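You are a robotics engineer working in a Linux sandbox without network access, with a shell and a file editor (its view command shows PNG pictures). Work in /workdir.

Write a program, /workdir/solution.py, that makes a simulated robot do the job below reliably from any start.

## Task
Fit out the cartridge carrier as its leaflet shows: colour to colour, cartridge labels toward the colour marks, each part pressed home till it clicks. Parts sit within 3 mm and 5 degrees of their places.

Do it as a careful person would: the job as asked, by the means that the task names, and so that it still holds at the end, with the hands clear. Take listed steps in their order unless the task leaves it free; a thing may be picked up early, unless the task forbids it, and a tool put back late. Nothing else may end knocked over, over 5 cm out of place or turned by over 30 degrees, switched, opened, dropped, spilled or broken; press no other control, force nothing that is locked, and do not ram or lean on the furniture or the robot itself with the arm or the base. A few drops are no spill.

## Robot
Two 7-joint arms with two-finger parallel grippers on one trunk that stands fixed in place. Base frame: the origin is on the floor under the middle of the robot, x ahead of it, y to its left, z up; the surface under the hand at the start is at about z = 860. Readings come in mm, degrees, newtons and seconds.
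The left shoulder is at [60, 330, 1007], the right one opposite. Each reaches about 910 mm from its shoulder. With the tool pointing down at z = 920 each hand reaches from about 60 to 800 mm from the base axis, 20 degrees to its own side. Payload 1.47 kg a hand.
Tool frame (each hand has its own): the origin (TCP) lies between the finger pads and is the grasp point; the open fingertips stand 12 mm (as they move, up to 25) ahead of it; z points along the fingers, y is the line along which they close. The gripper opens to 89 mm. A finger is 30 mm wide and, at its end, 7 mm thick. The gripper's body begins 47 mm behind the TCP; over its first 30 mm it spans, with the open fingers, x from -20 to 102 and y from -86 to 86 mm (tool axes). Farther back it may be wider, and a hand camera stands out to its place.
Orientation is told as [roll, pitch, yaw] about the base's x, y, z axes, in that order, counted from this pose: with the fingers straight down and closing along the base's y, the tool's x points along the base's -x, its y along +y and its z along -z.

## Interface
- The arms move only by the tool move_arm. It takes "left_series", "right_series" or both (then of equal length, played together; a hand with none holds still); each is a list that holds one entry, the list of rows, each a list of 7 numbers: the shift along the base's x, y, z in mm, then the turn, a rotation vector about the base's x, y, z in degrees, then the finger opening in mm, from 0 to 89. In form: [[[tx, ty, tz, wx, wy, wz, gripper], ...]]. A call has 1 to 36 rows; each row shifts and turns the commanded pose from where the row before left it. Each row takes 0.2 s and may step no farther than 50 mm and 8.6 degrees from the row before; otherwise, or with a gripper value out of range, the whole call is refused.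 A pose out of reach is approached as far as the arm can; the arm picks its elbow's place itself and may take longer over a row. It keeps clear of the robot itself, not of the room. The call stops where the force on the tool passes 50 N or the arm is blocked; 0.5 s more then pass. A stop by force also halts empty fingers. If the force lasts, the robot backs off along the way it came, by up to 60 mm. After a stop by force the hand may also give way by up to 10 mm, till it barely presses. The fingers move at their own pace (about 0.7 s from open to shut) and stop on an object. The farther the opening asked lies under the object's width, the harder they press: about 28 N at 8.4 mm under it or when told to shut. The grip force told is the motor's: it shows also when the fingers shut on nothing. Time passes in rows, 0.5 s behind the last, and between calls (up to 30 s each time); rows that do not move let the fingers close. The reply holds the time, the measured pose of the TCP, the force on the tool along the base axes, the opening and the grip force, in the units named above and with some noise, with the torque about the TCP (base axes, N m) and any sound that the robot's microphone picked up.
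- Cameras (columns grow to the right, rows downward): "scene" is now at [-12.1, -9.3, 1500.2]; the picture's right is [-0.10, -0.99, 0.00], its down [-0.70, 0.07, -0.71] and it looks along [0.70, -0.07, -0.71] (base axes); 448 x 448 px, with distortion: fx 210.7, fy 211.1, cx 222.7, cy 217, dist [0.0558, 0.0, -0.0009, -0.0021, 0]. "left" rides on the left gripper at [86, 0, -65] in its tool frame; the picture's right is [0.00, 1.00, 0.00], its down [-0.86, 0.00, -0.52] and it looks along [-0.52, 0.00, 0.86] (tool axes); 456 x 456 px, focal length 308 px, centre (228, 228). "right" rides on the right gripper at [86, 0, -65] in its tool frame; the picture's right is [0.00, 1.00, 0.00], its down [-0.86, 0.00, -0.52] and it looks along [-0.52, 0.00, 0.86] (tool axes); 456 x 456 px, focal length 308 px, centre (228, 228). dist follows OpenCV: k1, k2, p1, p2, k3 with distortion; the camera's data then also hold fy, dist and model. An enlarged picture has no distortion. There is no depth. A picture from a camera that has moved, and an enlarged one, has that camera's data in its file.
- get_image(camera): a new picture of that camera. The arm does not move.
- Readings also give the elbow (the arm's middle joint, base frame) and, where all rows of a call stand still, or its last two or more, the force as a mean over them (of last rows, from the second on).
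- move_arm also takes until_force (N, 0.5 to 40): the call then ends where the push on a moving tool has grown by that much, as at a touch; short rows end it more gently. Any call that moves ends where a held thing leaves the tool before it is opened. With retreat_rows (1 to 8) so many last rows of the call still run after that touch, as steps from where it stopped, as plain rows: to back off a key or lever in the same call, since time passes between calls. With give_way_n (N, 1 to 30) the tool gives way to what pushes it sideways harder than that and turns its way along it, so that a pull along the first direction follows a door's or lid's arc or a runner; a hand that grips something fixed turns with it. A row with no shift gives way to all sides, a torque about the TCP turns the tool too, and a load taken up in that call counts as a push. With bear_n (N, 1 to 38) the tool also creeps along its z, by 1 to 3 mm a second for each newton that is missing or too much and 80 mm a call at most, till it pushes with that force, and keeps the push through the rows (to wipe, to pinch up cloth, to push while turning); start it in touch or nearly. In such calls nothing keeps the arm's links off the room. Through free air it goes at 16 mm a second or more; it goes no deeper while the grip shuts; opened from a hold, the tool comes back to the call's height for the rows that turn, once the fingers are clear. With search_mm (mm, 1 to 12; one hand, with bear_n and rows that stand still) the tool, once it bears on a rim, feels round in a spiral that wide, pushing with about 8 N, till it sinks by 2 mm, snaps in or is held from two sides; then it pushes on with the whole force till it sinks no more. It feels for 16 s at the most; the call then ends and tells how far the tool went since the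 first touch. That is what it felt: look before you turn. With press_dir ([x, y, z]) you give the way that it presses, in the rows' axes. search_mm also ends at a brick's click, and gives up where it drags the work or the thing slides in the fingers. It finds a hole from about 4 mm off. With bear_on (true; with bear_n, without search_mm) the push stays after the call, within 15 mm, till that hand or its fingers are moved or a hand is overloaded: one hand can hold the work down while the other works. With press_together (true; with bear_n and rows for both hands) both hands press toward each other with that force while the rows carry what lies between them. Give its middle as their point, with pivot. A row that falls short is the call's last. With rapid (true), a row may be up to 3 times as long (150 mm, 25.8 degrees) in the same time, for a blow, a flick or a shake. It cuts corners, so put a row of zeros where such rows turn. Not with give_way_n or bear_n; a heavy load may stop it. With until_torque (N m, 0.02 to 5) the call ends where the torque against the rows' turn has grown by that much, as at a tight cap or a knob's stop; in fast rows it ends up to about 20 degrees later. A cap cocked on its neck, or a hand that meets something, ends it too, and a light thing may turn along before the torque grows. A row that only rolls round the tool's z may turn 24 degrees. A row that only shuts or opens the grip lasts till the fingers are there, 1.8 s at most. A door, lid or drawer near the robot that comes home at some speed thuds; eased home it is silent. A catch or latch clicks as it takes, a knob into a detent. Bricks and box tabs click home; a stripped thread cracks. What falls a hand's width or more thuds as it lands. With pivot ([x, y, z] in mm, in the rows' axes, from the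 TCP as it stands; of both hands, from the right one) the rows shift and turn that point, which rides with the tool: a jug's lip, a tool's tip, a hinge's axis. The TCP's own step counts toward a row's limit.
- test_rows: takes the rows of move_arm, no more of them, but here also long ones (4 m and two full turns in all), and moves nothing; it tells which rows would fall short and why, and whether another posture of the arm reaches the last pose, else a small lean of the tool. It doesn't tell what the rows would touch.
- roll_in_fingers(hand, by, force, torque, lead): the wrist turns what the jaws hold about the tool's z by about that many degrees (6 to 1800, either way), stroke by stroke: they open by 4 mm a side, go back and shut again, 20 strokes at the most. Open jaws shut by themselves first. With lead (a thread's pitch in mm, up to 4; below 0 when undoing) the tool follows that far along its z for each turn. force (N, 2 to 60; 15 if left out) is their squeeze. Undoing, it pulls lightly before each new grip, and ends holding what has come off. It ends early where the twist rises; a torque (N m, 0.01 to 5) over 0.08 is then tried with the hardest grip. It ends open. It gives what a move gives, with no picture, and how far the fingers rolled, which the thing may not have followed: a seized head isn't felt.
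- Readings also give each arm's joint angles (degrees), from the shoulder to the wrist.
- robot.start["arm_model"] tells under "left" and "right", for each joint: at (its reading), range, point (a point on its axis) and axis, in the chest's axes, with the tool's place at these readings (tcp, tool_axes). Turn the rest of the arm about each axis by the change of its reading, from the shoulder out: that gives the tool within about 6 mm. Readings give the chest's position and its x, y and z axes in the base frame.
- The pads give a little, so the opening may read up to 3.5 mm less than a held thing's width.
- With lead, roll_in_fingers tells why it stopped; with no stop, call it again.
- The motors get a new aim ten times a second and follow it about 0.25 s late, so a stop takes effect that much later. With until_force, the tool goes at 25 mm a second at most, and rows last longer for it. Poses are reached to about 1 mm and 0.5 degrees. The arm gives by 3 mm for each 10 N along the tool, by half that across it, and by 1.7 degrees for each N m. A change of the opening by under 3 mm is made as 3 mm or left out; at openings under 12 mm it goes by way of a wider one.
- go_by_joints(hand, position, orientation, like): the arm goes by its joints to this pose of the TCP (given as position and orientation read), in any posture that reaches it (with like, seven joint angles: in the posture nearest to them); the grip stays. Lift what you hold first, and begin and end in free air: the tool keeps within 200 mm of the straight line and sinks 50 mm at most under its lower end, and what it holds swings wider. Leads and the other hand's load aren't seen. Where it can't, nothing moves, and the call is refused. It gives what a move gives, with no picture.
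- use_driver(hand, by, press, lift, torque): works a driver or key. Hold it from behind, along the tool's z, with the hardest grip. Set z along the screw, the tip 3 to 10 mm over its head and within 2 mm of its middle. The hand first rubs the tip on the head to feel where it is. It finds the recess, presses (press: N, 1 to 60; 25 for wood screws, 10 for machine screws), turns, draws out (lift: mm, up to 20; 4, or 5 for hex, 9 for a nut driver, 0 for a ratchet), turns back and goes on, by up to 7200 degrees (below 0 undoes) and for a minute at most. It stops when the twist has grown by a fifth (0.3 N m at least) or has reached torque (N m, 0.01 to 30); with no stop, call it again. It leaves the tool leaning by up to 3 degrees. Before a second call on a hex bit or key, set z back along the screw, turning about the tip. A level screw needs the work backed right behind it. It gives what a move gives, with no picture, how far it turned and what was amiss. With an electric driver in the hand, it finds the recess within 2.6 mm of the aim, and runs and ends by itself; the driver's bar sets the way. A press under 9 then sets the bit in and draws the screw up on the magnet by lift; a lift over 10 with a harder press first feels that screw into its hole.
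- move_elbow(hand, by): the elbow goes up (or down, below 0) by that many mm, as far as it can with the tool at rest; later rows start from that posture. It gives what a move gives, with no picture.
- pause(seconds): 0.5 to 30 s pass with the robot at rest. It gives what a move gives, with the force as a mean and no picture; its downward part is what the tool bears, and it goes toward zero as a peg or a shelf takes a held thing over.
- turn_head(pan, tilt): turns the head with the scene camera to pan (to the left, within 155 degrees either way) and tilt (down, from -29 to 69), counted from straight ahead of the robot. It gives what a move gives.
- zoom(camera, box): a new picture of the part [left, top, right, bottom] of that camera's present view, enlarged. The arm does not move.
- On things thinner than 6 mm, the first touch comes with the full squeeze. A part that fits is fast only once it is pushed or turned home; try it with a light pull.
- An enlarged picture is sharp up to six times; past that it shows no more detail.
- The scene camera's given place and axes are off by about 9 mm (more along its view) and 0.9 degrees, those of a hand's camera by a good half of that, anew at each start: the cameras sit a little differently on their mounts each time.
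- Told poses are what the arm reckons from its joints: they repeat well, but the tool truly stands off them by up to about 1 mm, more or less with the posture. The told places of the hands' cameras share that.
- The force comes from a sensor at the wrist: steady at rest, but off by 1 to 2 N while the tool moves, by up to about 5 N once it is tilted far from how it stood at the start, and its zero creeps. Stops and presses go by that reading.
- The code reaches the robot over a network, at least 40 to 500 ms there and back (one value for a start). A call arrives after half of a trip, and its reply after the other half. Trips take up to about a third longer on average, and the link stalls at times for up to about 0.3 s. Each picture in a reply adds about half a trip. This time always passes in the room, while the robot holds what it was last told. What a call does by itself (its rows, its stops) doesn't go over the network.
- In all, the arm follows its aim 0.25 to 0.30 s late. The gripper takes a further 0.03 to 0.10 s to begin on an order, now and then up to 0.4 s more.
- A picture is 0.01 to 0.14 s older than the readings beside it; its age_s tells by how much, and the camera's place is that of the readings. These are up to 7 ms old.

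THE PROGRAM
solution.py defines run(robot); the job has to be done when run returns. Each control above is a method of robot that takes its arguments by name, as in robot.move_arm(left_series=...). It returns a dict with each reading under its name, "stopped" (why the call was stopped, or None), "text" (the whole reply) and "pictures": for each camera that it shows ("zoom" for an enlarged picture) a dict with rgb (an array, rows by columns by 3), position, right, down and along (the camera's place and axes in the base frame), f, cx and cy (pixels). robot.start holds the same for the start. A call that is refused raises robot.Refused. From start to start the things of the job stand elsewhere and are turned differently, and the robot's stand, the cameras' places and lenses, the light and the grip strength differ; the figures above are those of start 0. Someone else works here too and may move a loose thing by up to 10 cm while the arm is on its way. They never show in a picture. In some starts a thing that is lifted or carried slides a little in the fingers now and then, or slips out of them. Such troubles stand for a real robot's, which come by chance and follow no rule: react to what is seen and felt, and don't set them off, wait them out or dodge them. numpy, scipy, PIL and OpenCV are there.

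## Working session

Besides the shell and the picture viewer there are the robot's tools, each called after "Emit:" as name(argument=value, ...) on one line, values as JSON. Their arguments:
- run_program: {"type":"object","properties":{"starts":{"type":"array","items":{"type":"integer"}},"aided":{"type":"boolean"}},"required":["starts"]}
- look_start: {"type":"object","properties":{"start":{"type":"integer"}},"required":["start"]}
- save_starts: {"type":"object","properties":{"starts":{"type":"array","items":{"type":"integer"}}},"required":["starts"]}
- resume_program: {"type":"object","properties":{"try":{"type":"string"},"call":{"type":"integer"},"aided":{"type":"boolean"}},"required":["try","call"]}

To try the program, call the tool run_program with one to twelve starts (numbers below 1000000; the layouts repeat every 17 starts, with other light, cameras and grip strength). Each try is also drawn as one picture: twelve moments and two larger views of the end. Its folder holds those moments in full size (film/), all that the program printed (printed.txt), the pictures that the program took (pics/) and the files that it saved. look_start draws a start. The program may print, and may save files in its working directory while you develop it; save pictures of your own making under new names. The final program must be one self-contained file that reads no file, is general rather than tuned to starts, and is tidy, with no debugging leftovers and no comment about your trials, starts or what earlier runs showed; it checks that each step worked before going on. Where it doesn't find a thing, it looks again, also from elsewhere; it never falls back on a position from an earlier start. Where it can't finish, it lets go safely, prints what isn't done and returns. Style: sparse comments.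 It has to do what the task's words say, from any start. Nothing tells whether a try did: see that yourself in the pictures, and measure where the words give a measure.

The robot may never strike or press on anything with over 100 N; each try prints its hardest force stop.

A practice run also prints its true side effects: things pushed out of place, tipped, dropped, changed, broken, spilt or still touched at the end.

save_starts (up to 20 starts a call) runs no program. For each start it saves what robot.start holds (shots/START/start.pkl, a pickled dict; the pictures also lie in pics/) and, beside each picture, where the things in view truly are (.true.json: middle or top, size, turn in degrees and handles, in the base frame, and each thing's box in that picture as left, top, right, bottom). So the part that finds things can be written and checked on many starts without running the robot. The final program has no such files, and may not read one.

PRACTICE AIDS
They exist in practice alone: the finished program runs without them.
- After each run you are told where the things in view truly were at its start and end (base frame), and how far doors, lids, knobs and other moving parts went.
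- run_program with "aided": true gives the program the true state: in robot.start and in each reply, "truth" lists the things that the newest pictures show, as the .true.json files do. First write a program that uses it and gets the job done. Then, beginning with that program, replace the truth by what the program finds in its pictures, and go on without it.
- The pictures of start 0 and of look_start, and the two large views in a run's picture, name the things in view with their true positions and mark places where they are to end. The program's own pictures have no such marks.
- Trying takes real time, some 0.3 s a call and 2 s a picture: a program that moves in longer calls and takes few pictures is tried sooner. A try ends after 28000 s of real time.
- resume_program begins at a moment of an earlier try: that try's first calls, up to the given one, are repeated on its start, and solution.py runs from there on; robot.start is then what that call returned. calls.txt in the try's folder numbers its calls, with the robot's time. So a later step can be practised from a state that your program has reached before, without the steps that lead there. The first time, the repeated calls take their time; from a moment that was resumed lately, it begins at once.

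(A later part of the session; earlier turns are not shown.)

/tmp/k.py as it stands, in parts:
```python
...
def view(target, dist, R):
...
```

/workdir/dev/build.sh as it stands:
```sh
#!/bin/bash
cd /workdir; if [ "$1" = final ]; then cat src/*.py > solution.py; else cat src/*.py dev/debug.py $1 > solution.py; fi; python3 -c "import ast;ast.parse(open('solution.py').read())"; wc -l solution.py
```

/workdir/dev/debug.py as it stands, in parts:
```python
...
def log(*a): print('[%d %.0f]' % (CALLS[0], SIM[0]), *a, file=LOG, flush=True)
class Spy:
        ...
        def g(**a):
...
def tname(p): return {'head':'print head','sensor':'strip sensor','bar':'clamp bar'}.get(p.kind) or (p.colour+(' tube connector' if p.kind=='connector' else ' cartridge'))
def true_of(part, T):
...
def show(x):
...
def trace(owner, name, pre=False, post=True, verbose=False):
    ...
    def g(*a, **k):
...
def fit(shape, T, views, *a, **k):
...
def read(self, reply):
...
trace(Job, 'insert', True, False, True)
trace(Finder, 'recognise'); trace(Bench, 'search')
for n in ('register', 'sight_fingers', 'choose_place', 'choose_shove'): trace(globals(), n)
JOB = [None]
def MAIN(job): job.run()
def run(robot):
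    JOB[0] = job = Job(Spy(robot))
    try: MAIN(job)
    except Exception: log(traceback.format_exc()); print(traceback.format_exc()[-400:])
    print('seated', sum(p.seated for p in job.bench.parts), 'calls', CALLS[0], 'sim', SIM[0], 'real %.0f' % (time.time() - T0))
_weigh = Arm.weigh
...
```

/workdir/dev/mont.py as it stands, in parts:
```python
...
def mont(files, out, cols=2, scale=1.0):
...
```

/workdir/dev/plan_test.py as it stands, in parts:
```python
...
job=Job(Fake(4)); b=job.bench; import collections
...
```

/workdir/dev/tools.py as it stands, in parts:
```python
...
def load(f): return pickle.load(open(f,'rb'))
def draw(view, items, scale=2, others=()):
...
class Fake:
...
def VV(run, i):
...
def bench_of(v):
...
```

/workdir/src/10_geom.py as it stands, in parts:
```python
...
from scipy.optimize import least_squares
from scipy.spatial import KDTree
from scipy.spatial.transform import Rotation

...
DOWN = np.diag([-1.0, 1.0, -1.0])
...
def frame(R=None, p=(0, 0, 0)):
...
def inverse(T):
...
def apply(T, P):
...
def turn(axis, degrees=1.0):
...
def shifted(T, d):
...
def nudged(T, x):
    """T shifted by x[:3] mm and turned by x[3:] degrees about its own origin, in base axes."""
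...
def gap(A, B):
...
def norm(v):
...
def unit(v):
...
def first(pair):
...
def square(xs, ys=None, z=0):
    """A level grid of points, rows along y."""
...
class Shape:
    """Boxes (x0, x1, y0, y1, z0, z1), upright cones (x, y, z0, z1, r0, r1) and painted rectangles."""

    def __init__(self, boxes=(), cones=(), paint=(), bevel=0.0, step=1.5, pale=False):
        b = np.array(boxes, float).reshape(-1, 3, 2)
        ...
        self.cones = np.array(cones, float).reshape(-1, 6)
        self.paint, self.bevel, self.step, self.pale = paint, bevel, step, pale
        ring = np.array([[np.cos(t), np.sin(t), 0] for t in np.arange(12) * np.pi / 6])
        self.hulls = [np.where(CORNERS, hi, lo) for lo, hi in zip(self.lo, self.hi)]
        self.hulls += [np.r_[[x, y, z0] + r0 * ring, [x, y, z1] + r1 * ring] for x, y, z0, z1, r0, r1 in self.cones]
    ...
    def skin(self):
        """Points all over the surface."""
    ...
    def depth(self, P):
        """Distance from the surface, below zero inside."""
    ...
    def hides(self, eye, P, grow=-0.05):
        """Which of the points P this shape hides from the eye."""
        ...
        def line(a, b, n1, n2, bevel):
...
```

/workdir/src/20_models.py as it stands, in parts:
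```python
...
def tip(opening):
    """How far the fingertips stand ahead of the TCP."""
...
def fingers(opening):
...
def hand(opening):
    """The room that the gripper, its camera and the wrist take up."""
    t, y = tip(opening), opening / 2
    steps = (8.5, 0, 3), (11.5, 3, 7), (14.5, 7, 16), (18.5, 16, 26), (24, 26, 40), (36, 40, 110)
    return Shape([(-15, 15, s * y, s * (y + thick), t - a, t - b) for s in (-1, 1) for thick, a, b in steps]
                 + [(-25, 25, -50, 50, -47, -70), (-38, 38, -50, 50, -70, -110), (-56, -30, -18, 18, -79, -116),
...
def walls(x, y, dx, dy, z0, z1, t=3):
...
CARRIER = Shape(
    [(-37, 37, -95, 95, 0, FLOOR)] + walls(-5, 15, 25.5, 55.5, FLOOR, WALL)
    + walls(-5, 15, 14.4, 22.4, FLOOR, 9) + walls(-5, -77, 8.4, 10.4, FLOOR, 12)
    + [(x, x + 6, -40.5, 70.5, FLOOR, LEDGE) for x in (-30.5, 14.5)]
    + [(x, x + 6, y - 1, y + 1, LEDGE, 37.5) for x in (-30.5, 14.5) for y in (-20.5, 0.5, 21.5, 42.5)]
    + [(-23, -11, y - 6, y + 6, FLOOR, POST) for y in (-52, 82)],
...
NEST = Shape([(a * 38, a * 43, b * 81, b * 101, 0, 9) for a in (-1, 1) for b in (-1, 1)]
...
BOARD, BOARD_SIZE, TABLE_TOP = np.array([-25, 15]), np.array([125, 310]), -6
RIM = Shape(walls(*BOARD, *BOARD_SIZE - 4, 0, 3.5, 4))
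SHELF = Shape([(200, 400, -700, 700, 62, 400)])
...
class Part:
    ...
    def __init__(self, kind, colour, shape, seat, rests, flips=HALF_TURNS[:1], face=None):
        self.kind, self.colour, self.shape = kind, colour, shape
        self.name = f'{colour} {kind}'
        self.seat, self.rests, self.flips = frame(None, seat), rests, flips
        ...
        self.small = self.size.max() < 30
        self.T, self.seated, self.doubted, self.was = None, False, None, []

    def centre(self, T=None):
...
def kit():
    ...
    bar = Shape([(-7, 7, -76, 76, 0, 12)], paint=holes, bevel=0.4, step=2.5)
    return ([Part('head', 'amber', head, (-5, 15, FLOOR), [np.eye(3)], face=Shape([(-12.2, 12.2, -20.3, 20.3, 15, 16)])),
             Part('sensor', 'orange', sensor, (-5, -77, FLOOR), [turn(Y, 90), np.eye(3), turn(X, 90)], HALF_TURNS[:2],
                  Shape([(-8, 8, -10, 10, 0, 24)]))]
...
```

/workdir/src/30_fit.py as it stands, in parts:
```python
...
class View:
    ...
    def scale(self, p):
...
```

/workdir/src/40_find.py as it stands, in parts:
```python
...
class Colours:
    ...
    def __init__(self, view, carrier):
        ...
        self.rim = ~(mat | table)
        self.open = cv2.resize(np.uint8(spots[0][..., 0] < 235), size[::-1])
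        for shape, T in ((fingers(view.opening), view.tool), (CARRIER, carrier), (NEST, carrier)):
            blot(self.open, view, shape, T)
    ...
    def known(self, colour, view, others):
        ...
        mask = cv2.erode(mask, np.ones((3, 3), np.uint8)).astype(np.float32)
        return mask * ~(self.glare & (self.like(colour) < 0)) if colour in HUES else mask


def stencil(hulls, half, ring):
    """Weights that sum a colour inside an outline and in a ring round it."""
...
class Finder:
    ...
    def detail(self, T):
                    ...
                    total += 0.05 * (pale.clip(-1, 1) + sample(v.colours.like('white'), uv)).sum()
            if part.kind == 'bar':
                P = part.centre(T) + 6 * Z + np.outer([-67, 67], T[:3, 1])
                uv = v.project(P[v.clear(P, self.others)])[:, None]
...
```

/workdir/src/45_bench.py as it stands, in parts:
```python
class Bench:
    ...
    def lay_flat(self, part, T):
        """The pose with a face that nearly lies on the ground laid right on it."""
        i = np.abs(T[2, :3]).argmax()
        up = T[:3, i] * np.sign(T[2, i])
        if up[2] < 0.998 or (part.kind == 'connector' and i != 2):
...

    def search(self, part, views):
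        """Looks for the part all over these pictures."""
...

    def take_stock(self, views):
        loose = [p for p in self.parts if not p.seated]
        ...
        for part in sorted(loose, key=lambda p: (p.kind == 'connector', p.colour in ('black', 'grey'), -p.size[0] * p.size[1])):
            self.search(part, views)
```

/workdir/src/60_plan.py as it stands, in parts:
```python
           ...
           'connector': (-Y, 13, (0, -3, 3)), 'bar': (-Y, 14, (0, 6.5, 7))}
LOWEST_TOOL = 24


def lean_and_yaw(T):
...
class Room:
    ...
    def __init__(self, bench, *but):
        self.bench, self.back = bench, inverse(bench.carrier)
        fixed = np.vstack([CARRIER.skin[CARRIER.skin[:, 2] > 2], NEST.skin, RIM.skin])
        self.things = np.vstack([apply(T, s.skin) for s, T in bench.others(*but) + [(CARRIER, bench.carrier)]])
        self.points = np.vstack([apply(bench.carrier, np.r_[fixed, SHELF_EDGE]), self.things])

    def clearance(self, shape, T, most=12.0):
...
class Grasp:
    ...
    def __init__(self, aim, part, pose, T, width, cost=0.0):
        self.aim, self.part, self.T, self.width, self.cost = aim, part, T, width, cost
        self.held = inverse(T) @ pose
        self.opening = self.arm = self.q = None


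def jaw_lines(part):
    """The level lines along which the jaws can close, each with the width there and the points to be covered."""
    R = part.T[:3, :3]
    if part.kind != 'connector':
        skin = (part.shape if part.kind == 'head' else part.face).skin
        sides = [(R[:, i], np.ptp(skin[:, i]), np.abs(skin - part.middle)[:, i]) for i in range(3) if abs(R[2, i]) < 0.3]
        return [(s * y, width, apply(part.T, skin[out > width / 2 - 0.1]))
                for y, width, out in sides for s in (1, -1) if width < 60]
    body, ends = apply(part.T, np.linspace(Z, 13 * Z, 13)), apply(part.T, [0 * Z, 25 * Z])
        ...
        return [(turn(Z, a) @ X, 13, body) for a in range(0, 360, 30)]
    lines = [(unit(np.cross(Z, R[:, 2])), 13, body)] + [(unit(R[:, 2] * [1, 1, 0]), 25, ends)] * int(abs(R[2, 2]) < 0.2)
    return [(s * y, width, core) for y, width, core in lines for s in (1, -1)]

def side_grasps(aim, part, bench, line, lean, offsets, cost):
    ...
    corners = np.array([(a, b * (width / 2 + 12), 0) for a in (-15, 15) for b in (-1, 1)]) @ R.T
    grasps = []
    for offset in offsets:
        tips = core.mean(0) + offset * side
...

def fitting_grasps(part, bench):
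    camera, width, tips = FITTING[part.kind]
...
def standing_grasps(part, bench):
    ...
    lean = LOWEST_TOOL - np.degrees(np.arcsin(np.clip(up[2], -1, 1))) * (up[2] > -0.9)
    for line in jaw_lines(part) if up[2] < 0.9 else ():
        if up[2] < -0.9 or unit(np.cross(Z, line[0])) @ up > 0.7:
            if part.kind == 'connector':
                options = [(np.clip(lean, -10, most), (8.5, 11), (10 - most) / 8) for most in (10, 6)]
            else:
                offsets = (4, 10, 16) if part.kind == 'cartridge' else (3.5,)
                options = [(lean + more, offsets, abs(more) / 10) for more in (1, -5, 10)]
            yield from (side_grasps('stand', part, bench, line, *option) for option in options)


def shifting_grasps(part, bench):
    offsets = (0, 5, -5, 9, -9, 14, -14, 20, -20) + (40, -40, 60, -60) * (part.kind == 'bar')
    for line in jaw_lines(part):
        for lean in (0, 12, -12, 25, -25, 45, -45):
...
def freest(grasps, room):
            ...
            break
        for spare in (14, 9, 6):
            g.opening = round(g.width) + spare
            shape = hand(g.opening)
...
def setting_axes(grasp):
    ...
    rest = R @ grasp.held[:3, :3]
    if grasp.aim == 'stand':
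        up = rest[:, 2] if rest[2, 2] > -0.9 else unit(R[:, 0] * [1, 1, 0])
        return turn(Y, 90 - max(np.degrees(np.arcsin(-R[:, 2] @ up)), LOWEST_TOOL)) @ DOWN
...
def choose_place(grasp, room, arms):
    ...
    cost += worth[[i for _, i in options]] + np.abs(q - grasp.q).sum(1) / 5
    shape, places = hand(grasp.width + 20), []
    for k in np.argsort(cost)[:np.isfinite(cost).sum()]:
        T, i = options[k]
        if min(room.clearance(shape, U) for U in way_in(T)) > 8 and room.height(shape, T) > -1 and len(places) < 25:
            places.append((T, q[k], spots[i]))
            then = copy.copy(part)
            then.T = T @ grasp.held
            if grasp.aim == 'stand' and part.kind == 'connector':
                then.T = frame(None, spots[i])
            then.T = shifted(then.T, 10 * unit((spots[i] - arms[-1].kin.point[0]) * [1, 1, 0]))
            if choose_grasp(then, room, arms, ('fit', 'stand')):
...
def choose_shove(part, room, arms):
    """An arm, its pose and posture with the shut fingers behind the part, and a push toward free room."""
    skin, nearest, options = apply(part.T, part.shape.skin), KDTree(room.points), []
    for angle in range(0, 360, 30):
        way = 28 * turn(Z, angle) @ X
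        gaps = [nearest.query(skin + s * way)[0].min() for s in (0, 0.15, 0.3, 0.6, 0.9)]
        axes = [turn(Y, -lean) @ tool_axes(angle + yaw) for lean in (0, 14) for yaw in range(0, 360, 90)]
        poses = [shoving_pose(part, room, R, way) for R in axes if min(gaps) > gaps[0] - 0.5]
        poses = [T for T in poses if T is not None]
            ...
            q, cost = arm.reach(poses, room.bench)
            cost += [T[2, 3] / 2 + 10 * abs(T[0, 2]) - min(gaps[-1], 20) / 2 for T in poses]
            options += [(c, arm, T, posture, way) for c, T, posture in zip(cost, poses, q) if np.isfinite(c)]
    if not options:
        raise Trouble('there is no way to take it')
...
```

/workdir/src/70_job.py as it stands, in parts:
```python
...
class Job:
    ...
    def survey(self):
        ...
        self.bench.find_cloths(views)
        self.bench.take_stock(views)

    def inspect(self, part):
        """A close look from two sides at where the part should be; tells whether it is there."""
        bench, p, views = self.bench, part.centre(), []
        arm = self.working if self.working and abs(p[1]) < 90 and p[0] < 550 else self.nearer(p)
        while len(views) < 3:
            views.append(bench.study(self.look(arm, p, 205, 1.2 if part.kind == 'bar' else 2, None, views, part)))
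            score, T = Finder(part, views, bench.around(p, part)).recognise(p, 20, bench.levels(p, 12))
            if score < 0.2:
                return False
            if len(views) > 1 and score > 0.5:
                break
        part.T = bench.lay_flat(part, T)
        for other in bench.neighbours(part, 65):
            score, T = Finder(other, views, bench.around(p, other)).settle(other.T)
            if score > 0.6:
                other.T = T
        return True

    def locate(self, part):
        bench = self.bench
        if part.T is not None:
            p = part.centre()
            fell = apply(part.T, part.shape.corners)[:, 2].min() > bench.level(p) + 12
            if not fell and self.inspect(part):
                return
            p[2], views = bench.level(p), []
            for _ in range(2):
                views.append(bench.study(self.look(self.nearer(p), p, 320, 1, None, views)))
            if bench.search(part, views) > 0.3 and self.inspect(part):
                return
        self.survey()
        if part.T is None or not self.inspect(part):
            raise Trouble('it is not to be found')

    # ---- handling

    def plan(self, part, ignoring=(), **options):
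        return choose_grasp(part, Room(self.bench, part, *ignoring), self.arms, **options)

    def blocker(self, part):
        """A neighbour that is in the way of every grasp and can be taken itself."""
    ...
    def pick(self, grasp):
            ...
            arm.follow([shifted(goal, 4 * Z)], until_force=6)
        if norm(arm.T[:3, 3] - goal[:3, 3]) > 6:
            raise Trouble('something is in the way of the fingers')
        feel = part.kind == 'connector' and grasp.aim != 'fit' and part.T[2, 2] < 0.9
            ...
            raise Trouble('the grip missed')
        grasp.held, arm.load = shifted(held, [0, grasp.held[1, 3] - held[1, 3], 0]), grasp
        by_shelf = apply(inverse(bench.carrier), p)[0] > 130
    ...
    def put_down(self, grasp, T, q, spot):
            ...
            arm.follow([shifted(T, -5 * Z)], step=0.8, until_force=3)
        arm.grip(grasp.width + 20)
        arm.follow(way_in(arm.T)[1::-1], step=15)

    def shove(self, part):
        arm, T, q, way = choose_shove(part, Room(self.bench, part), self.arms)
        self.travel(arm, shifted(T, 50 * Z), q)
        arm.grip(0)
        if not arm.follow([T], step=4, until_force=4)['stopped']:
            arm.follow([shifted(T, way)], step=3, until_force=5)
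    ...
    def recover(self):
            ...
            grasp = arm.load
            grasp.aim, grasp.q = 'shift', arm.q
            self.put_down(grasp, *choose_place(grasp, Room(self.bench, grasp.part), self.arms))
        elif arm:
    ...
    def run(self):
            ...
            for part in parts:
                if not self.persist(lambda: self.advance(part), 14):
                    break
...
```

View /workdir/m.png

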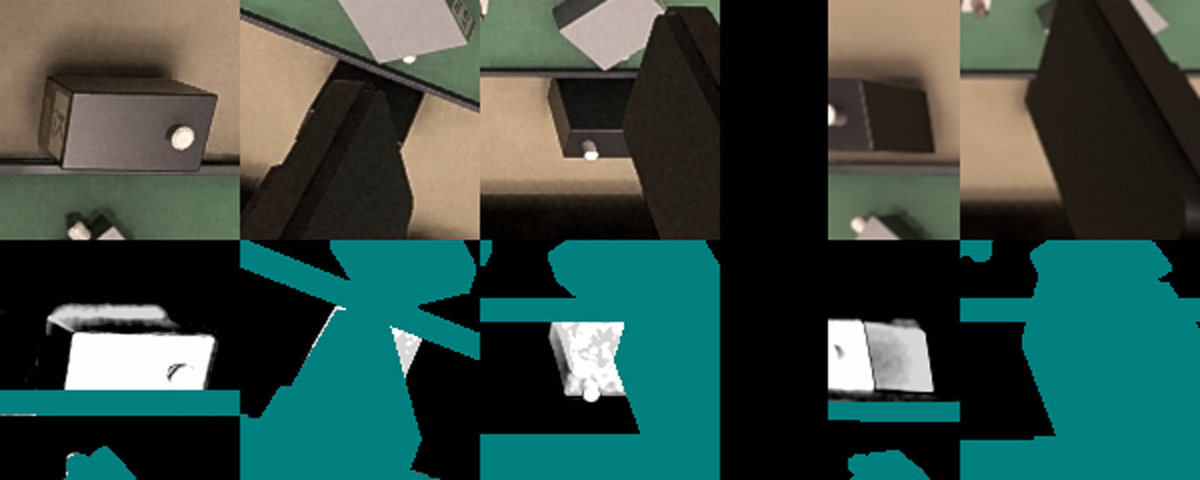

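```bash
cd /workdir; cp -r src /tmp/src_017; cat > /tmp/ed.py <<'E'
def sub(f, a, b):
    f='/workdir/src/'+f; s = open(f).read(); assert s.count(a) == 1, (f, a, s.count(a)); open(f, 'w').write(s.replace(a, b))
def between(f, a, b, new):
    f='/workdir/src/'+f; s = open(f).read(); i=s.index(a); j=s.index(b, i) if b else len(s); open(f,'w').write(s[:i]+new+s[j:])
E
python3 - <<'E'
import sys; sys.path.insert(0,'/tmp')
from ed import *
sub('10_geom.py', """    def __init__(self, boxes=(), cones=(), paint=(), bevel=0.0, step=1.5, pale=False):""", """    def __init__(self, boxes=(), cones=(), paint=(), bevel=0.0, step=1.5, pale=False):""")
sub('10_geom.py', """        self.paint, self.bevel, self.step, self.pale = paint, bevel, step, pale
""", """        self.paint, self.bevel, self.step, self.pale = paint, bevel, step, pale
        self.colour = 'white' if pale else None
""")
sub('20_models.py', """    steps = (8.5, 0, 3), (11.5, 3, 7), (14.5, 7, 16), (18.5, 16, 26), (24, 26, 40), (36, 40, 110)
""", """    steps = [(8.5, 0, 3), (11.5, 3, 7), (14.5, 7, 16), (18.5, 16, 26), (24, 26, 40), (30, 40, 50), (38, 50, 70),
             (53 - opening / 9, 58 + opening / 10, 100)]
""")
sub('20_models.py', "RIM = Shape(walls(*BOARD, *BOARD_SIZE - 4, 0, 3.5, 4))", "RIM = Shape(walls(*BOARD, *BOARD_SIZE - 4, TABLE_TOP, 3.5, 4))")
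sub('20_models.py', """        self.kind, self.colour, self.shape = kind, colour, shape
""", """        self.kind, self.colour, self.shape, shape.colour = kind, colour, shape, colour
""")
sub('20_models.py', """        self.T, self.seated, self.doubted, self.was = None, False, None, []
""", """        self.T, self.seated, self.doubted = None, False, None
        self.was, self.missed = [], []
""")
sub('20_models.py', """[np.eye(3)], face=Shape([(-12.2, 12.2, -20.3, 20.3, 15, 16)])),""", """[np.eye(3)],
                  face=Shape([(-12.2, 12.2, -20.3, 20.3, 15, 16)])),""")
# colours
sub('40_find.py', """        self.open = cv2.resize(np.uint8(spots[0][..., 0] < 235), size[::-1])
""", """        self.carrier, self.shown = carrier, cv2.resize(np.uint8(spots[0][..., 0] < 235), size[::-1])
        self.open = self.shown.copy()
""")
sub('40_find.py', """def stencil(hulls""", """    def anywhere(self, colour, view, others):
        \"\"\"Known and like for the whole of a part, also where it lies before things that look different.\"\"\"
        dark, pale = colour in ('black', 'amber'), colour in ('grey', 'white')
        alike = [None, colour] + ['black', 'amber', 'grey'] * (dark or pale) + ['white'] * pale
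        mask, like = self.shown * (~self.rim if dark or pale else True), self.like(colour)
        for shape, T in [(fingers(view.opening), view.tool), (CARRIER, self.carrier), (NEST, self.carrier), *others]:
            if shape.colour in alike:
                blot(mask, view, shape, T)
        if dark:
            black = np.where(self.open, self.like('black'), np.clip((0.5 - self.tone) / 0.15, -1, 1))
            like = black if colour == 'black' else np.maximum(like, black)
        mask = cv2.erode(mask, np.ones((3, 3), np.uint8)).astype(np.float32)
        return mask, like * mask


def stencil(hulls""")
s=open('/workdir/src/40_find.py').read().replace("if colour in HUES else mask\n\n\n    def anywhere","if colour in HUES else mask\n\n    def anywhere")
s+='''

class Tumbled(Finder):
    """Seeks a part that has fallen, and may lie at any angle against or on other things."""

    def __init__(self, part, views, others):
        self.part, self.views, self.others = part, views, others
        self.known, self.like = zip(*[v.colours.anywhere(part.colour, v, others) for v in views])

    def cross_sight(self, near, radius, ground):
        """The point that has the part's colour in all the pictures."""
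        steps = np.arange(-radius, radius, 3)
        grid = np.stack([square(near[0] + steps, near[1] + steps, ground + z) for z in range(5, 90, 3)]).reshape(-1, len(steps), 3)
        votes = 1 - norm(grid - near) / 500
        for v, known, like in zip(self.views, self.known, self.like):
            blur = np.median(self.part.size) / 3 * v.scale(near)
            votes *= sample(cv2.GaussianBlur(np.maximum(like, 0) + 0.2 - 0.15 * known, (0, 0), blur), v.project(grid))
        return grid.reshape(-1, 3)[votes.argmax()]

    def rays(self, middle, ground):
        """For each picture, the eye, the ends of the lines of sight about this point, and what they show."""
        radius, bundles = norm(self.part.size) / 2 + 8, []
        grid = square(np.linspace(-radius, radius, 70 if self.part.kind == 'bar' else 30)).reshape(-1, 3)
        for v, like in zip(self.views, self.like):
            uv = v.project(middle + grid[norm(grid) < radius] @ v.T[:3, :3].T)
            m = sample(like, uv[:, None])[:, 0] * v.within(uv)
            uv, z = uv[m != 0], np.full((np.count_nonzero(m), 1), ground)
            for step in (50, 25, 12, 6, 3, 1.5):
                z = z + step * ~v.clear(v.on_plane(uv, z + step), self.others)[:, None]
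            bundles.append((v.T[:3, 3], v.on_plane(uv, z), m[m != 0]))
        return bundles

    def overlap(self, T, rays, ground):
        """The share that the part's outline and its colour have in common, less where it would be sunk into things."""
        back, shape, common, either = inverse(T), self.part.shape, 0, 5
        for eye, ends, m in rays:
            inside = shape.hides(apply(back, eye), apply(back, ends))
            common, either = common + m[inside & (m > 0)].sum(), either + np.abs(m[inside | (m > 0)]).sum()
        P = apply(T, shape.skin[::len(shape.skin) // 30])
        sunk = min([P[:, 2].min() - ground] + [s.depth(apply(inverse(U), P)).min() for s, U in self.others if s.pale])
        return common / either + min(sunk + 1, 0) / 20

    def recognise(self, near, radius, levels):
        part, ground, random = self.part, min(levels), np.random.default_rng(0)
        middle, base = self.cross_sight(near, radius + 30, ground), frame(None, -part.middle)
        rays, found = self.rays(middle, ground), []

        def overlap(M):
            return self.overlap(M @ base, rays, ground)

        guesses = [frame(R, middle) for R in Rotation.random(300, random).as_matrix()]
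        for M in sorted(guesses, key=overlap, reverse=True)[:6]:
            for spread in np.geomspace(1, 0.1, 24):
                steps = random.normal(size=(12, 6)) * spread * np.repeat([part.size.max() ** 0.5 * 0.6, 12], 3)
                M = max([M] + [nudged(M, x) for x in steps * (random.random((12, 6)) < 0.6)], key=overlap)
            T = fit(part.shape, M @ base, self.views, [2, 2, 2, 6, 6, 6], self.others, (2, 2, 1.5, 1.5, 1, 0.8))[0]
            for R in HALF_TURNS:
                U = T @ frame(R, part.middle - R @ part.middle)
                found.append((self.overlap(U, rays, ground) + 0.8 * self.detail(U), U))
        return max(found, key=first)
'''
open('/workdir/src/40_find.py','w').write(s)
sub('40_find.py', """            if part.kind == 'bar':
                P = part.centre(T)""", """            if part.kind == 'head':
                P = apply(T, square([-8, 8], [-15, 0, 15], 16.2).reshape(-1, 3))
                uv = v.project(P[v.clear(P, [(part.shape, T), *self.others])])[:, None]
                if len(uv):
                    total += 0.02 * sample(v.colours.like('amber'), uv).sum()
            if part.kind == 'bar':
                P = part.centre(T)""")
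between('45_bench.py', "    def search(self", "    def take_stock", '''    def search(self, part, views, finder=Finder):
        """Scores and poses of whatever may be the part in these pictures, the likeliest first."""
        found = []
        for p, radius in finder(part, views, self.others(part)).glimpses(self.table + 3)[:8 if finder is Finder else 3]:
            rays = [unit(v.T[:3, 3] - p) for v in views]
            rank = [v.scale(p) * v.clear(p[None] + 5 * Z, [(CARRIER, self.carrier)] * (finder is Finder))[0]
                    * (0.4 if ray[2] > 0.975 else 1) for v, ray in zip(views, rays)]
            use = [views[i] for i in np.argsort(rank)[::-1][:3] if rank[i] > 0]
            if use and all(score < 0.72 for score, _ in found):
                score, T = finder(part, use, self.around(p, part)).recognise(p, radius, self.levels(p, 12))
                found.append((score - np.clip(off_board(apply(inverse(self.carrier), p)) / 1000 - 0.05, 0, 0.2), T))
        return sorted((t for t in found if t[0] > 0.22), key=first, reverse=True)

''')
sub('45_bench.py', "            self.search(part, views)\n", "            part.T = next((T for _, T in self.search(part, views)), None)\n")
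between('70_job.py', "    def inspect(self", "    # ---- handling", '''    def inspect(self, part):
        """A close look from several sides at where the part should be; tells whether it is there."""
        bench, p, views = self.bench, part.centre(), []
        arm = self.working if self.working and abs(p[1]) < 90 and p[0] < 550 else self.nearer(p)
        others, levels = bench.around(p, part), bench.levels(p, 12)
        while len(views) < 3:
            views.append(bench.study(self.look(arm, p, 205, 1.2 if part.kind == 'bar' else 2, None, views, part)))
            score, T = Finder(part, views, others).recognise(p, 20, levels)
            if len(views) > 1 and score > 0.65:
                break
            if score < 0.2 and all(norm(q - p) > 30 + r for q, r in Tumbled(part, views, others).glimpses(p[2] - 6)):
                return False
        else:
            odd, U = Tumbled(part, views, others).recognise(p, 0, levels)
            score, T = max((score, T), (odd - 0.1, U), key=first)
        if score < 0.3:
            return False
        part.T = bench.lay_flat(part, T)
        for other in bench.neighbours(part, 65):
            score, T = Finder(other, views, bench.around(p, other)).settle(other.T)
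            if score > 0.6:
                other.T = T
        return True

    def seek(self, part, views):
        """Inspects whatever may be the part in these pictures, and tells whether it is found."""
        found = self.bench.search(part, views)
        if all(score < 0.55 for score, _ in found):
            found += [(score - 0.2, T) for score, T in self.bench.search(part, views, Tumbled)]
        for _, part.T in sorted(found, key=first, reverse=True)[:4]:
            if self.inspect(part):
                return True
        part.T = None

    def locate(self, part):
        bench = self.bench
        if part.T is not None:
            p, views = part.centre(), []
            if apply(part.T, part.shape.corners)[:, 2].min() < bench.level(p) + 12 and self.inspect(part):
                return
            p[2] = bench.level(p)
            for _ in range(3 if CARRIER.depth(apply(inverse(bench.carrier), p[None]))[0] < 80 else 2):
                views.append(bench.study(self.look(self.nearer(p), p, 320, 1, None, views)))
            if self.seek(part, views):
                return
        if not self.seek(part, self.survey()):
            raise Trouble('it is not to be found')

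''')
sub('70_job.py', """        self.bench.take_stock(views)
""", """        self.bench.take_stock(views)
        return views
""")
sub('../dev/debug.py', "trace(Finder, 'recognise'); trace(Bench, 'search')", """trace(Finder, 'recognise')
_tr = Tumbled.recognise
def tr(self, *a):
    s, T = _tr(self, *a); log('  tumbled', self.part.name, 'pic', N[0], len(self.views), '%.2f' % s, self.part.centre(T), true_of(self.part, T)); return s, T
Tumbled.recognise = tr
_se = Bench.search
def se(self, part, views, finder=Finder):
    r = _se(self, part, views, finder); log('  search', finder.__name__, part.name, ' '.join('%.2f %s' % (s, np.int32(part.centre(T))) for s, T in r[:3])); return r
Bench.search = se""")
E
dev/build.sh; cat > dev/tumble_test.py <<'E'
# tumble_test.py RUN name first last : standard and tumbled finder on these views
run,name,a,b=sys.argv[1],sys.argv[2],int(sys.argv[3]),int(sys.argv[4])
vs=[VV(run,i) for i in range(a,b+1)]
bench=bench_of(vs[-1]); [bench.study(v) for v in vs]
part=next(p for p in bench.parts if p.name==name)
tr=[t for v in vs for t in ((v.p['truth'].get('things') if isinstance(v.p['truth'],dict) else v.p['truth']) or []) if t['name']==tname(part)]
p=np.array(tr[-1]['centre'],float); print('true',p,tr[-1].get('tilt'),'was',part.T is not None and part.centre())
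ims=[]
for F in (Finder,Tumbled):
    t=time.time(); f=F(part,vs,bench.around(p,part)); s,T=f.recognise(p+[4,-3,0],20 if F is Finder else 0,bench.levels(p,12))
    if T is None: print('none'); continue
    print(F.__name__,'%.2f'%s,'detail %.2f'%f.detail(T),p-apply(T,Z*part.size[2]/2),'tilt %.0f'%np.degrees(np.arccos(T[2,2])),'%.1fs'%(time.time()-t))
for v,like,known in zip(vs,f.like,f.known):
    k=v.scale(p); r=int(max(part.size.max()*0.8,30)*k); x,y=np.int32(v.project(p))
    crop=lambda a,s=1: cv2.resize(cv2.copyMakeBorder(a,r*s,r*s,r*s,r*s,0)[max(y,0)*s:(y+2*r)*s,max(x,0)*s:(x+2*r)*s],(260,260))
    ims.append(np.vstack([crop(draw(v,[(part.shape,T)],2,bench.around(p,part)),2), crop(np.dstack([np.uint8(127+127*like)]*2+[np.uint8(known*(127+127*like))]))]))
mont(ims,'m.png',len(ims),1)
E
cat dev/t.sh; W=150 dev/lg.sh 016_start6 60 125 | grep -e inspect -e search -e SLIP -e survey | head -12
```

```text
1831 solution.py
#!/bin/bash
# run a dev script with all sources
cd /workdir; cat src/*.py dev/tools.py "$1" > /tmp/t_$$.py; shift; OMP_NUM_THREADS=1 OPENBLAS_NUM_THREADS=1 python3 /tmp/t_$$.py "$@"; rm /tmp/t_$$.py
[63 195] SLIP amber head fit part at [ 580. -122.6 963.7] tool y [0.42, -0.91, 0.01] z [0.0, -0.01, -1.0] secs since grip 3.6
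[69 206] search amber head -> 0.50
[73 216] inspect amber head False pic 25 [ 606.7 -161.2 877. ] [0.0, 0.0, 1.0] true-est [-0.7 1.2 3. ] tilt 0/0
[73 216] survey
[97 272] search white bar -> 1.08
[97 272] search amber head -> 0.42
[97 272] search blue cartridge -> 1.04
[97 272] search pink cartridge -> 1.01
[97 272] search yellow cartridge -> 1.16
[97 272] search orange sensor -> 0.91
[97 272] search black cartridge -> 1.02
[97 272] search grey cartridge -> 1.01
```

```bash
cd /workdir; dev/t.sh dev/tumble_test.py 016_start6 'amber head' 24 25
```

```text
true [ 606. -160.  880.] 0 was [ 606.65 -161.23  877.04]
Finder 0.06 detail -0.13 [ 1.4  -0.91  4.21] tilt 3 0.5s
Tumbled 0.88 detail 0.09 [-1.39  0.07  1.08] tilt 6 3.2s
```

View /workdir/m.png

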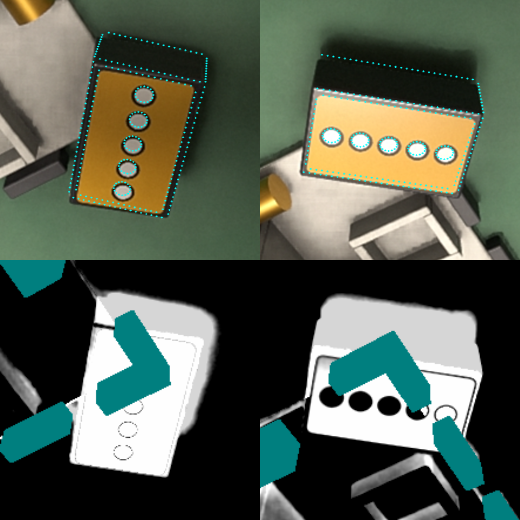

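```bash
cd /workdir; python3 - <<'E'
import sys; sys.path.insert(0,'/tmp')
from ed import *
f='60_plan.py'
sub(f, "LOWEST_TOOL = 24\n", "LOWEST_TOOL = 24\nBAR_ROLL = 52\n")
sub(f, """        self.held = inverse(T) @ pose
        self.opening = self.arm = self.q = None
""", """        self.held = inverse(T) @ pose
        self.opening = self.arm = self.q = None
        self.rolls = aim == 'stand' and part.kind == 'bar'
        self.release = width + (4 if self.rolls else 20)

    def resembles(self, T):
        return norm(gap(T, self.T)[:3]) < 15 and np.abs(np.diag(T[:3, :3].T @ self.T[:3, :3])).min() > 0.94
""")
sub(f, "if abs(R[2, i]) < 0.3]", "if abs(R[2, i]) < 0.55]")
sub(f, """        sides = [(R[:, i], np.ptp(skin[:, i]), np.abs(skin - part.middle)[:, i]) for i in range(3) if abs(R[2, i]) < 0.55]
""", """        sides = [(R[:, i], np.ptp(skin[:, i]), np.abs(skin - part.middle)[:, i]) for i in range(3)]
""")
sub(f, "for y, width, out in sides for s in (1, -1) if width < 60]", "for y, width, out in sides for s in (1, -1) if width < 60 and abs(y[2]) < 0.55]")
between(f, "    grasps = []\n    for offset in offsets:", "def fitting_grasps", """    grasps, underside = [], apply(part.T, part.shape.corners)[:, 2].min()
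    for offset in offsets:
        tips = core.mean(0) + offset * side
        ground = bench.level(tips + corners).min()
        ground = underside if underside > ground + 3 else ground
        drop = min(tips[2] + corners[:, 2].min() - ground - over, tips[2] - core[:, 2].max() + 20)
        for rise in (0, 3, 6, 9, 12):
            T = frame(R, tips - (drop - rise) * Z - tip(width) * R[:, 2])
            P = apply(inverse(T), core)
            share = ((np.abs(P[:, 0]) < (10 if len(core) == 2 else 13.5)) & (P[:, 2] < tip(width) - depth)).mean()
            if share > enough:
                price = cost + abs(offset) / 10 + rise / 7 + 4 * abs(y[2]) - 2 * share
                grasps.append(Grasp(aim, part, part.T, T, width, price))
    return grasps


""")
sub(f, """    for line in jaw_lines(part) if up[2] < 0.9 else ():
        if up[2] < -0.9 or unit(np.cross(Z, line[0])) @ up > 0.7:
            if part.kind == 'connector':
                options = [(np.clip(lean, -10, most), (8.5, 11), (10 - most) / 8) for most in (10, 6)]
            else:
                offsets = (4, 10, 16) if part.kind == 'cartridge' else (3.5,)
                options""", """    for line in jaw_lines(part) if up[2] < 0.9 else ():
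        if part.kind == 'bar':
            # A bar on its side is taken by its top, to be tipped over.
            y, width, _ = line
            T = frame(np.column_stack([unit(np.cross(Z, y)), y, np.cross(unit(np.cross(Z, y)), y)]), part.centre())
            if abs(up[2]) < 0.1 and abs(part.T[2, 1]) < 0.05:
                yield [Grasp('stand', part, part.T, shifted(T, (tip(width) + 3.2) * Z), width)]
        elif up[2] < -0.9 or unit(np.cross(Z, line[0])) @ up > 0.7:
            if part.kind == 'connector':
                options = [(np.clip(lean, -10, most), (8.5, 11), (10 - most) / 8) for most in (10, 6)]
            else:
                offsets = {'cartridge': (4, 10, 16), 'sensor': (3.5,), 'head': (8.5, 11)}[part.kind]
                options""")
sub(f, """            break
        for spare in (14, 9, 6):""", """            break
        if sum(g.resembles(T) for T in g.part.missed) > 1:
            continue
        for spare in (14, 9, 6):""")
sub(f, """        if margin > 1.2 and room.height(shape, g.T) > 0.2 \\
""", """        if margin > 1.2 and room.height(shape, g.T) > 0.2 and room.clearance(hand(g.width), g.T) > 0.3 \\
""")
sub(f, """    if grasp.aim == 'stand':
        up = rest""", """    if grasp.rolls:
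        return turn(X, BAR_ROLL) @ DOWN
    if grasp.aim == 'stand':
        up = rest""")
sub(f, "    shape, places = hand(grasp.width + 20), []\n", "    shape, places = hand(grasp.release), []\n")
sub(f, """        if min(room.clearance(shape, U) for U in way_in(T)) > 8 and room.height(shape, T) > -1 and len(places) < 25:
""", """        if len(places) < 25 and min(room.clearance(shape, U) for U in way_in(T)) > 8 \\
                and room.height(shape, T) > -1 - 3 * grasp.rolls:
""")
sub(f, """            if grasp.aim == 'stand' and part.kind == 'connector':
                then.T = frame(None, spots[i])
""", """            if grasp.aim == 'stand' and part.kind in ('connector', 'bar'):
                along = unit(then.T[:3, 1] * [1, 1, 0])
                then.T = frame(np.column_stack([np.cross(along, Z), along, Z]), spots[i])
""")
sub(f, """        fixed = np.vstack([CARRIER.skin[CARRIER.skin[:, 2] > 2], NEST.skin, RIM.skin])
        self.things = np.vstack([apply(T, s.skin) for s, T in bench.others(*but) + [(CARRIER, bench.carrier)]])
        self.points = np.vstack([apply(bench.carrier, np.r_[fixed, SHELF_EDGE]), self.things])
""", """        self.shapes = bench.others(*but) + [(s, bench.carrier) for s in (CARRIER, NEST)]
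        self.things = np.vstack([apply(T, s.skin) for s, T in self.shapes])
        self.points = np.vstack([apply(bench.carrier, np.r_[RIM.skin, SHELF_EDGE]), self.things])

    def distance(self, P):
        \"\"\"How near these points come to anything, below zero if they are inside it or under the board's top.\"\"\"
        under = (P[:, 2] - self.bench.level(P)).min()
        return min([s.depth(apply(inverse(T), P)).min() for s, T in self.shapes + [(RIM, self.bench.carrier)]]
                   + [under] * int(under < -3))
""")
sub(f, """    skin, nearest, options = apply(part.T, part.shape.skin), KDTree(room.points), []
""", """    skin, options = apply(part.T, part.shape.skin), []
""")
sub(f, "        gaps = [nearest.query(skin + s * way)[0].min() for s in (0, 0.15, 0.3, 0.6, 0.9)]\n", "        gaps = [room.distance(skin + s * way) for s in (0, 0.15, 0.3, 0.6, 0.9)]\n")
sub(f, "if min(gaps) > gaps[0] - 0.5]", "if min(gaps) > min(gaps[0], 3) - 0.5]")
sub('10_geom.py', "from scipy.spatial import KDTree\n", "")
f='70_job.py'
sub(f, """        if norm(arm.T[:3, 3] - goal[:3, 3]) > 6:
            raise""", """        part.missed.append(goal)
        if norm(arm.T[:3, 3] - goal[:3, 3]) > 6:
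            raise""")
sub(f, """        grasp.held, arm.load = shifted(held""", """        part.missed.pop()
        grasp.held, arm.load = shifted(held""")
sub(f, """        arm.grip(grasp.width + 20)
        arm.follow(way_in(arm.T)[1::-1], step=15)
""", """        if grasp.rolls:
            arm.follow([shifted(arm.T, 0.8 * Z)])
        arm.grip(grasp.release)
        if grasp.rolls:
            arm.follow([shifted(arm.T, -12 * arm.T[:3, 2])], step=3)
        arm.follow(way_in(arm.T)[1::-1], step=15)
""")
sub(f, "            grasp.aim, grasp.q = 'shift', arm.q\n", "            grasp.aim, grasp.q = 'shift', arm.q\n")
sub(f, "self.advance(part), 14)", "self.advance(part), 20)")
f='60_plan.py'
sub(f, """        self.rolls = aim == 'stand' and part.kind == 'bar'
        self.release = width + (4 if self.rolls else 20)
""", """
    @property
    def rolls(self):
        return self.aim == 'stand' and self.part.kind == 'bar'

    @property
    def release(self):
        return self.width + (4 if self.rolls else 20)
""")
f='45_bench.py'
sub(f, """        i = np.abs(T[2, :3]).argmax()
""", """        if part.kind == 'bar' and T[2, 2] < -0.5:
            T = T @ frame(turn(Y, 180), 2 * part.middle)
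        i = np.abs(T[2, :3]).argmax()
""")
E
cat dev/plan_test.py | head -40
```

```text
rng=np.random.default_rng(int(sys.argv[1])); N=int(sys.argv[2])
job=Job(Fake(4)); b=job.bench; import collections
stat=collections.Counter()
for n in range(N):
    b.carrier=frame(None,[rng.choice([571,621]),rng.choice([-65,-115]),866]); b.table=860
    k=rng.choice([0,1,1,2,3,4,7,7,7,8,12]); 
    for i,p in enumerate(b.parts): p.T=None; p.seated=i<k
    part=b.parts[k]; room=Room(b,part)
    while 1:
        R=turn(Z,rng.uniform(0,360))@part.rests[0]
        c=apply(b.carrier,[rng.uniform(-190,160),rng.uniform(-290,320),0]) if n%2 else apply(b.carrier,[rng.uniform(-75,75),rng.uniform(-140,140),0])
        T=frame(R,c-R@part.middle); C=apply(T,part.shape.corners); lv=b.level(C)
        if np.ptp(lv)>0: continue
        T=shifted(T,(lv[0]-C[:,2].min())*Z)
        q=apply(inverse(b.carrier),apply(T,part.shape.skin))
        if part.shape.depth(apply(inverse(T),room.points)).min()>0.3 and (np.maximum(abs(q[:,0])-37,abs(q[:,1])-95)>0).all(): break
    part.T=T; seq=[]; t0=time.time(); rel=apply(inverse(b.carrier),part.centre()).round()[:2]; up=T[:3,2].round(1)
    for step in range(5):
        g=job.plan(part)
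        if g is None:
            try: way=choose_drag(part,room,job.arms)[3]
            except Trouble: seq.append('NONE'); break
            part.T=shifted(part.T,way); seq.append('drag%s'%way[:2].round()); continue
        seq.append(g.aim+'-'+g.arm.hand[0])
        if g.aim=='fit': break
        try: U,q,spot=choose_place(g,room,job.arms)
        except Trouble: seq.append('NOPLACE'); break
        part.T=U@g.held
        if g.aim=='stand': part.T=frame(None,spot) if part.kind=='connector' else b.lay_flat(part,part.T)
        seq[-1]+='%s'%apply(inverse(b.carrier),spot)[:2].round()
    stat[part.kind,len(seq),seq[-1]]+=1
    if seq[-1]!='fit-r' or len(seq)>3 : print(part.name,rel,up,seq,'%.1fs'%(time.time()-t0),flush=True)
print(sorted(stat.items()))
```

```bash
cd /workdir; sed -i 's/try: way=choose_drag(part,room,job.arms)\[3\]/try: way=choose_shove(part,room,job.arms)[3]/' dev/plan_test.py; (dev/t.sh dev/plan_test.py 1 50 > /tmp/p1.txt 2>&1 &  dev/t.sh dev/plan_test.py 2 50 > /tmp/p2.txt 2>&1; wait); cat /tmp/p1.txt /tmp/p2.txt | cut -c1-420
cat > dev/inject.py <<'E'
RNG = [None]; DROPPED = set(); STAGE = [None]
_go = Arm.go
def go(self, poses):
    g = self.load
    if g and STAGE[0] == 'insert' and g.part.name not in DROPPED and len(poses) > 6:
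        DROPPED.add(g.part.name)
        if RNG[0].random() < {'bar': 1, 'head': 0.8, 'sensor': 0.6}.get(g.part.kind, 0.3):
            k = len(poses) - int(RNG[0].integers(3, 8))
            _go(self, poses[:max(k, 1)]); self.let_go(); self.asked = min(89., g.width + 25.)
            _go(self, poses[max(k, 1):max(k, 1) + 1]); g.part.T = self.T @ g.held
            log('  INJECT', g.part.name, apply(inverse(JOB[0].bench.carrier), g.part.centre()))
            raise Trouble('injected slip')
    return _go(self, poses)
Arm.go = go
_insert = Job.insert
def insert(self, g):
    STAGE[0] = 'insert'
    try: _insert(self, g)
    finally: STAGE[0] = None
Job.insert = insert
def MAIN(job):
    RNG[0] = np.random.default_rng(int(abs(job.right.T[:3, 3]).sum() * 10) + SEED)
    job.persist(job.set_up, 3)
    for part in job.bench.parts:
        if not job.persist(lambda: job.advance(part), 9): log('GIVEN UP', part.name, job.trouble); print('given up', part.name, job.trouble)
    job.persist(job.withdraw, 3)
SEED = 0
E
dev/build.sh dev/inject.py
```

```text
black connector [87. 79.] [ 0.6  0.8 -0.1] ['drag[-24. -14.]', 'drag[ -0. -28.]', 'drag[ 0. 28.]', 'drag[ -0. -28.]', 'drag[ 0. 28.]'] 54.9s
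black connector [67. 42.] [ 0.6  0.8 -0.1] ['drag[ 0. 28.]', 'drag[ -0. -28.]', 'drag[ 0. 28.]', 'drag[ -0. -28.]', 'drag[ 0. 28.]'] 61.5s
[(('bar', 1, 'fit-r'), 4), (('bar', 2, 'fit-r'), 1), (('cartridge', 2, 'fit-r'), 6), (('cartridge', 3, 'fit-r'), 5), (('connector', 2, 'fit-r'), 10), (('connector', 3, 'fit-r'), 8), (('connector', 5, 'drag[ 0. 28.]'), 2), (('head', 1, 'fit-r'), 5), (('sensor', 2, 'fit-r'), 6), (('sensor', 3, 'fit-r'), 3)]
black connector [  28. -111.] [-0.7  0.7 -0.1] ['drag[ -0. -28.]', 'shift-r[  35. -195.]', 'stand-r[  35. -195.]', 'fit-r'] 16.2s
grey connector [58. 31.] [ 0.9  0.5 -0.1] ['drag[ 0. 28.]', 'drag[ -0. -28.]', 'drag[ 0. 28.]', 'drag[ -0. -28.]', 'drag[ 0. 28.]'] 52.4s
[(('bar', 1, 'fit-r'), 1), (('bar', 2, 'fit-r'), 1), (('cartridge', 2, 'fit-r'), 10), (('cartridge', 3, 'fit-r'), 2), (('connector', 2, 'fit-r'), 9), (('connector', 3, 'fit-r'), 8), (('connector', 4, 'fit-r'), 1), (('connector', 5, 'drag[ 0. 28.]'), 1), (('head', 1, 'fit-r'), 4), (('head', 2, 'fit-r'), 1), (('sensor', 2, 'fit-r'), 8), (('sensor', 3, 'fit-r'), 4)]
1898 solution.py
```

```bash
cd /workdir; python3 - <<'E'
import sys; sys.path.insert(0,'/tmp')
from ed import *
f='60_plan.py'
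sub(f, """    lines = [(unit(np.cross(Z, R[:, 2])), 13, body)] + [(unit(R[:, 2] * [1, 1, 0]), 25, ends)] * int(abs(R[2, 2]) < 0.2)
""", """    lines = [(turn(R[:, 2], roll) @ unit(np.cross(Z, R[:, 2])), 13, body) for roll in (0, 10, -10)]
    lines += [(unit(R[:, 2] * [1, 1, 0]), 25, ends)] * int(abs(R[2, 2]) < 0.2)
""")
sub(f, "rise / 7 + 4 * abs(y[2]) - 2 * share", "rise / 7 + 12 * abs(y[2]) - 2 * share")
sub(f, """            cost += [T[2, 3] / 2 + 10 * abs(T[0, 2]) - min(gaps[-1], 20) / 2 for T in poses]
""", """            cost += [T[2, 3] / 2 + 10 * abs(T[0, 2]) - min(gaps[-1], 20) / 2 for T in poses]
            cost += sum(15 * (norm(part.centre() + way - p) < 25) for p in part.was)
""")
sub('70_job.py', """        self.travel(arm, shifted(T, 50 * Z), q)
        arm.grip(0)
""", """        part.was.append(part.centre())
        self.travel(arm, shifted(T, 50 * Z), q)
        arm.grip(0)
""")
E
cat > dev/layout_test.py <<'E'
job=Job(Fake(4)); b=job.bench
for run in sys.argv[1:]:
    fs=sorted(glob.glob(f'/workdir/runs/{run}/v*.pkl')); t0=time.time()
    st=next(s for s in (load(f)['state'] for f in fs[14:]) if s['parts']['white bar'][0] is not None)
    b.carrier=st['carrier']; b.table=b.carrier[2,3]-6; b.cloths=[Shape(c,step=4) for c in st['cloths']]
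    for p in b.parts: p.T=st['parts'][p.name][0]; p.seated=False; p.was=[]; p.T=None if p.T is None else b.lay_flat(p,p.T)
    out=[]
    for part in b.parts:
        if part.T is None: out.append(part.name+' MISSING'); part.seated=True; continue
        seq=[]
        for step in range(6):
            g=job.plan(part); other=None if g else job.blocker(part)
            if other: g=job.plan(other,aims=['stand','shift']); seq.append('['+other.name+']')
            if g is None:
                try: way=choose_shove(part,Room(b,part),job.arms)[3]
                except Trouble: seq.append('NONE'); break
                part.was.append(part.centre()); part.T=shifted(part.T,way); seq.append('shove%s'%way[:2].round()); continue
            seq.append(g.aim+'-'+g.arm.hand[0]+('/roll' if abs(g.T[2,1])>0.1 else ''))
            if g.aim=='fit': break
            q=g.part; q.was.append(q.centre())
            try: U,_,spot=choose_place(g,Room(b,q),job.arms)
            except Trouble: seq.append('NOPLACE'); break
            q.T=U@g.held
            if g.aim=='stand': q.T=frame(None,spot) if q.kind=='connector' else b.lay_flat(q,q.T)
        part.seated=True
        if seq[-1]!='fit-r' or len(seq)>3 or any('shove' in s or 'roll' in s for s in seq): out.append(part.name+' '+' '.join(seq))
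    print(run,'%.0fs'%(time.time()-t0),'; '.join(out),flush=True)
E
(dev/t.sh dev/layout_test.py 014_start0 017_start1 017_start2 017_start3 014_start4 017_start5 014_start6 017_start7 > /tmp/p1.txt 2>&1 &  dev/t.sh dev/layout_test.py 017_start8 017_start9 014_start10 015_start11 015_start12 015_start13 015_start14 015_start15 > /tmp/p2.txt 2>&1; wait); cat /tmp/p1.txt /tmp/p2.txt | cut -c1-420
```

```text
Still running in the background as job /tmp/bash_jobs.1000/8b7a81a03395 (pid 5774).
```

```bash
cat /tmp/bash_jobs.1000/8b7a81a03395/stdout
```

```text
014_start0 104s grey connector shove[-24.  14.] shift-r stand-r fit-r; pink connector shove[ 0. 28.] shove[ 0. 28.] shove[ 0. 28.] shove[ 0. 28.] shove[ 0. 28.] shove[ 0. 28.]
017_start1 74s 
017_start2 75s blue connector shove[-28.   0.] stand-r NOPLACE
017_start3 89s white bar shove[-28.   0.] shift-l/roll fit-r
014_start4 75s black connector shove[ 0. 28.] stand-r fit-r
017_start5 147s white bar shove[ 14. -24.] shove[ 14. -24.] shove[-14. -24.] shift-r fit-r
014_start6 68s blue connector shove[-14.  24.] shift-r stand-r fit-r
017_start7 72s 
017_start8 120s grey connector shove[ 0. 28.] stand-r fit-r; pink connector shove[-28.   0.] stand-l NOPLACE; white bar shove[-28.   0.] shift-l/roll fit-r
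017_start9 87s pink connector shift-r/roll stand-r fit-r
014_start10 99s pink connector NONE
015_start11 94s pink connector shove[ -0. -28.] shove[ -0. -28.] shove[ -0. -28.] shift-r stand-r fit-r; yellow connector shove[ 0. 28.] shove[ 0. 28.] shove[ 0. 28.] shove[ 0. 28.] shove[ 0. 28.] shove[ 0. 28.]
015_start12 97s black connector shove[ 24. -14.] stand-r fit-r; blue connector shove[24. 14.] shift-r stand-l fit-r; yellow connector shift-r/roll stand-l fit-r
015_start13 90s grey connector MISSING; blue connector shove[-14.  24.] stand-l fit-r; yellow connector shove[ 0. 28.] shove[ 0. 28.] shove[ 0. 28.] shove[ 0. 28.] shove[ 0. 28.] shove[ 0. 28.]
015_start14 79s pink connector shove[-14.  24.] stand-l fit-r; yellow connector shove[-24. -14.] stand-r fit-r
015_start15 127s grey connector shove[ -0. -28.] shove[ -0. -28.] shove[ -0. -28.] shove[ -0. -28.] shove[ -0. -28.] shove[ -0. -28.]; white bar shift-l/roll fit-r
```

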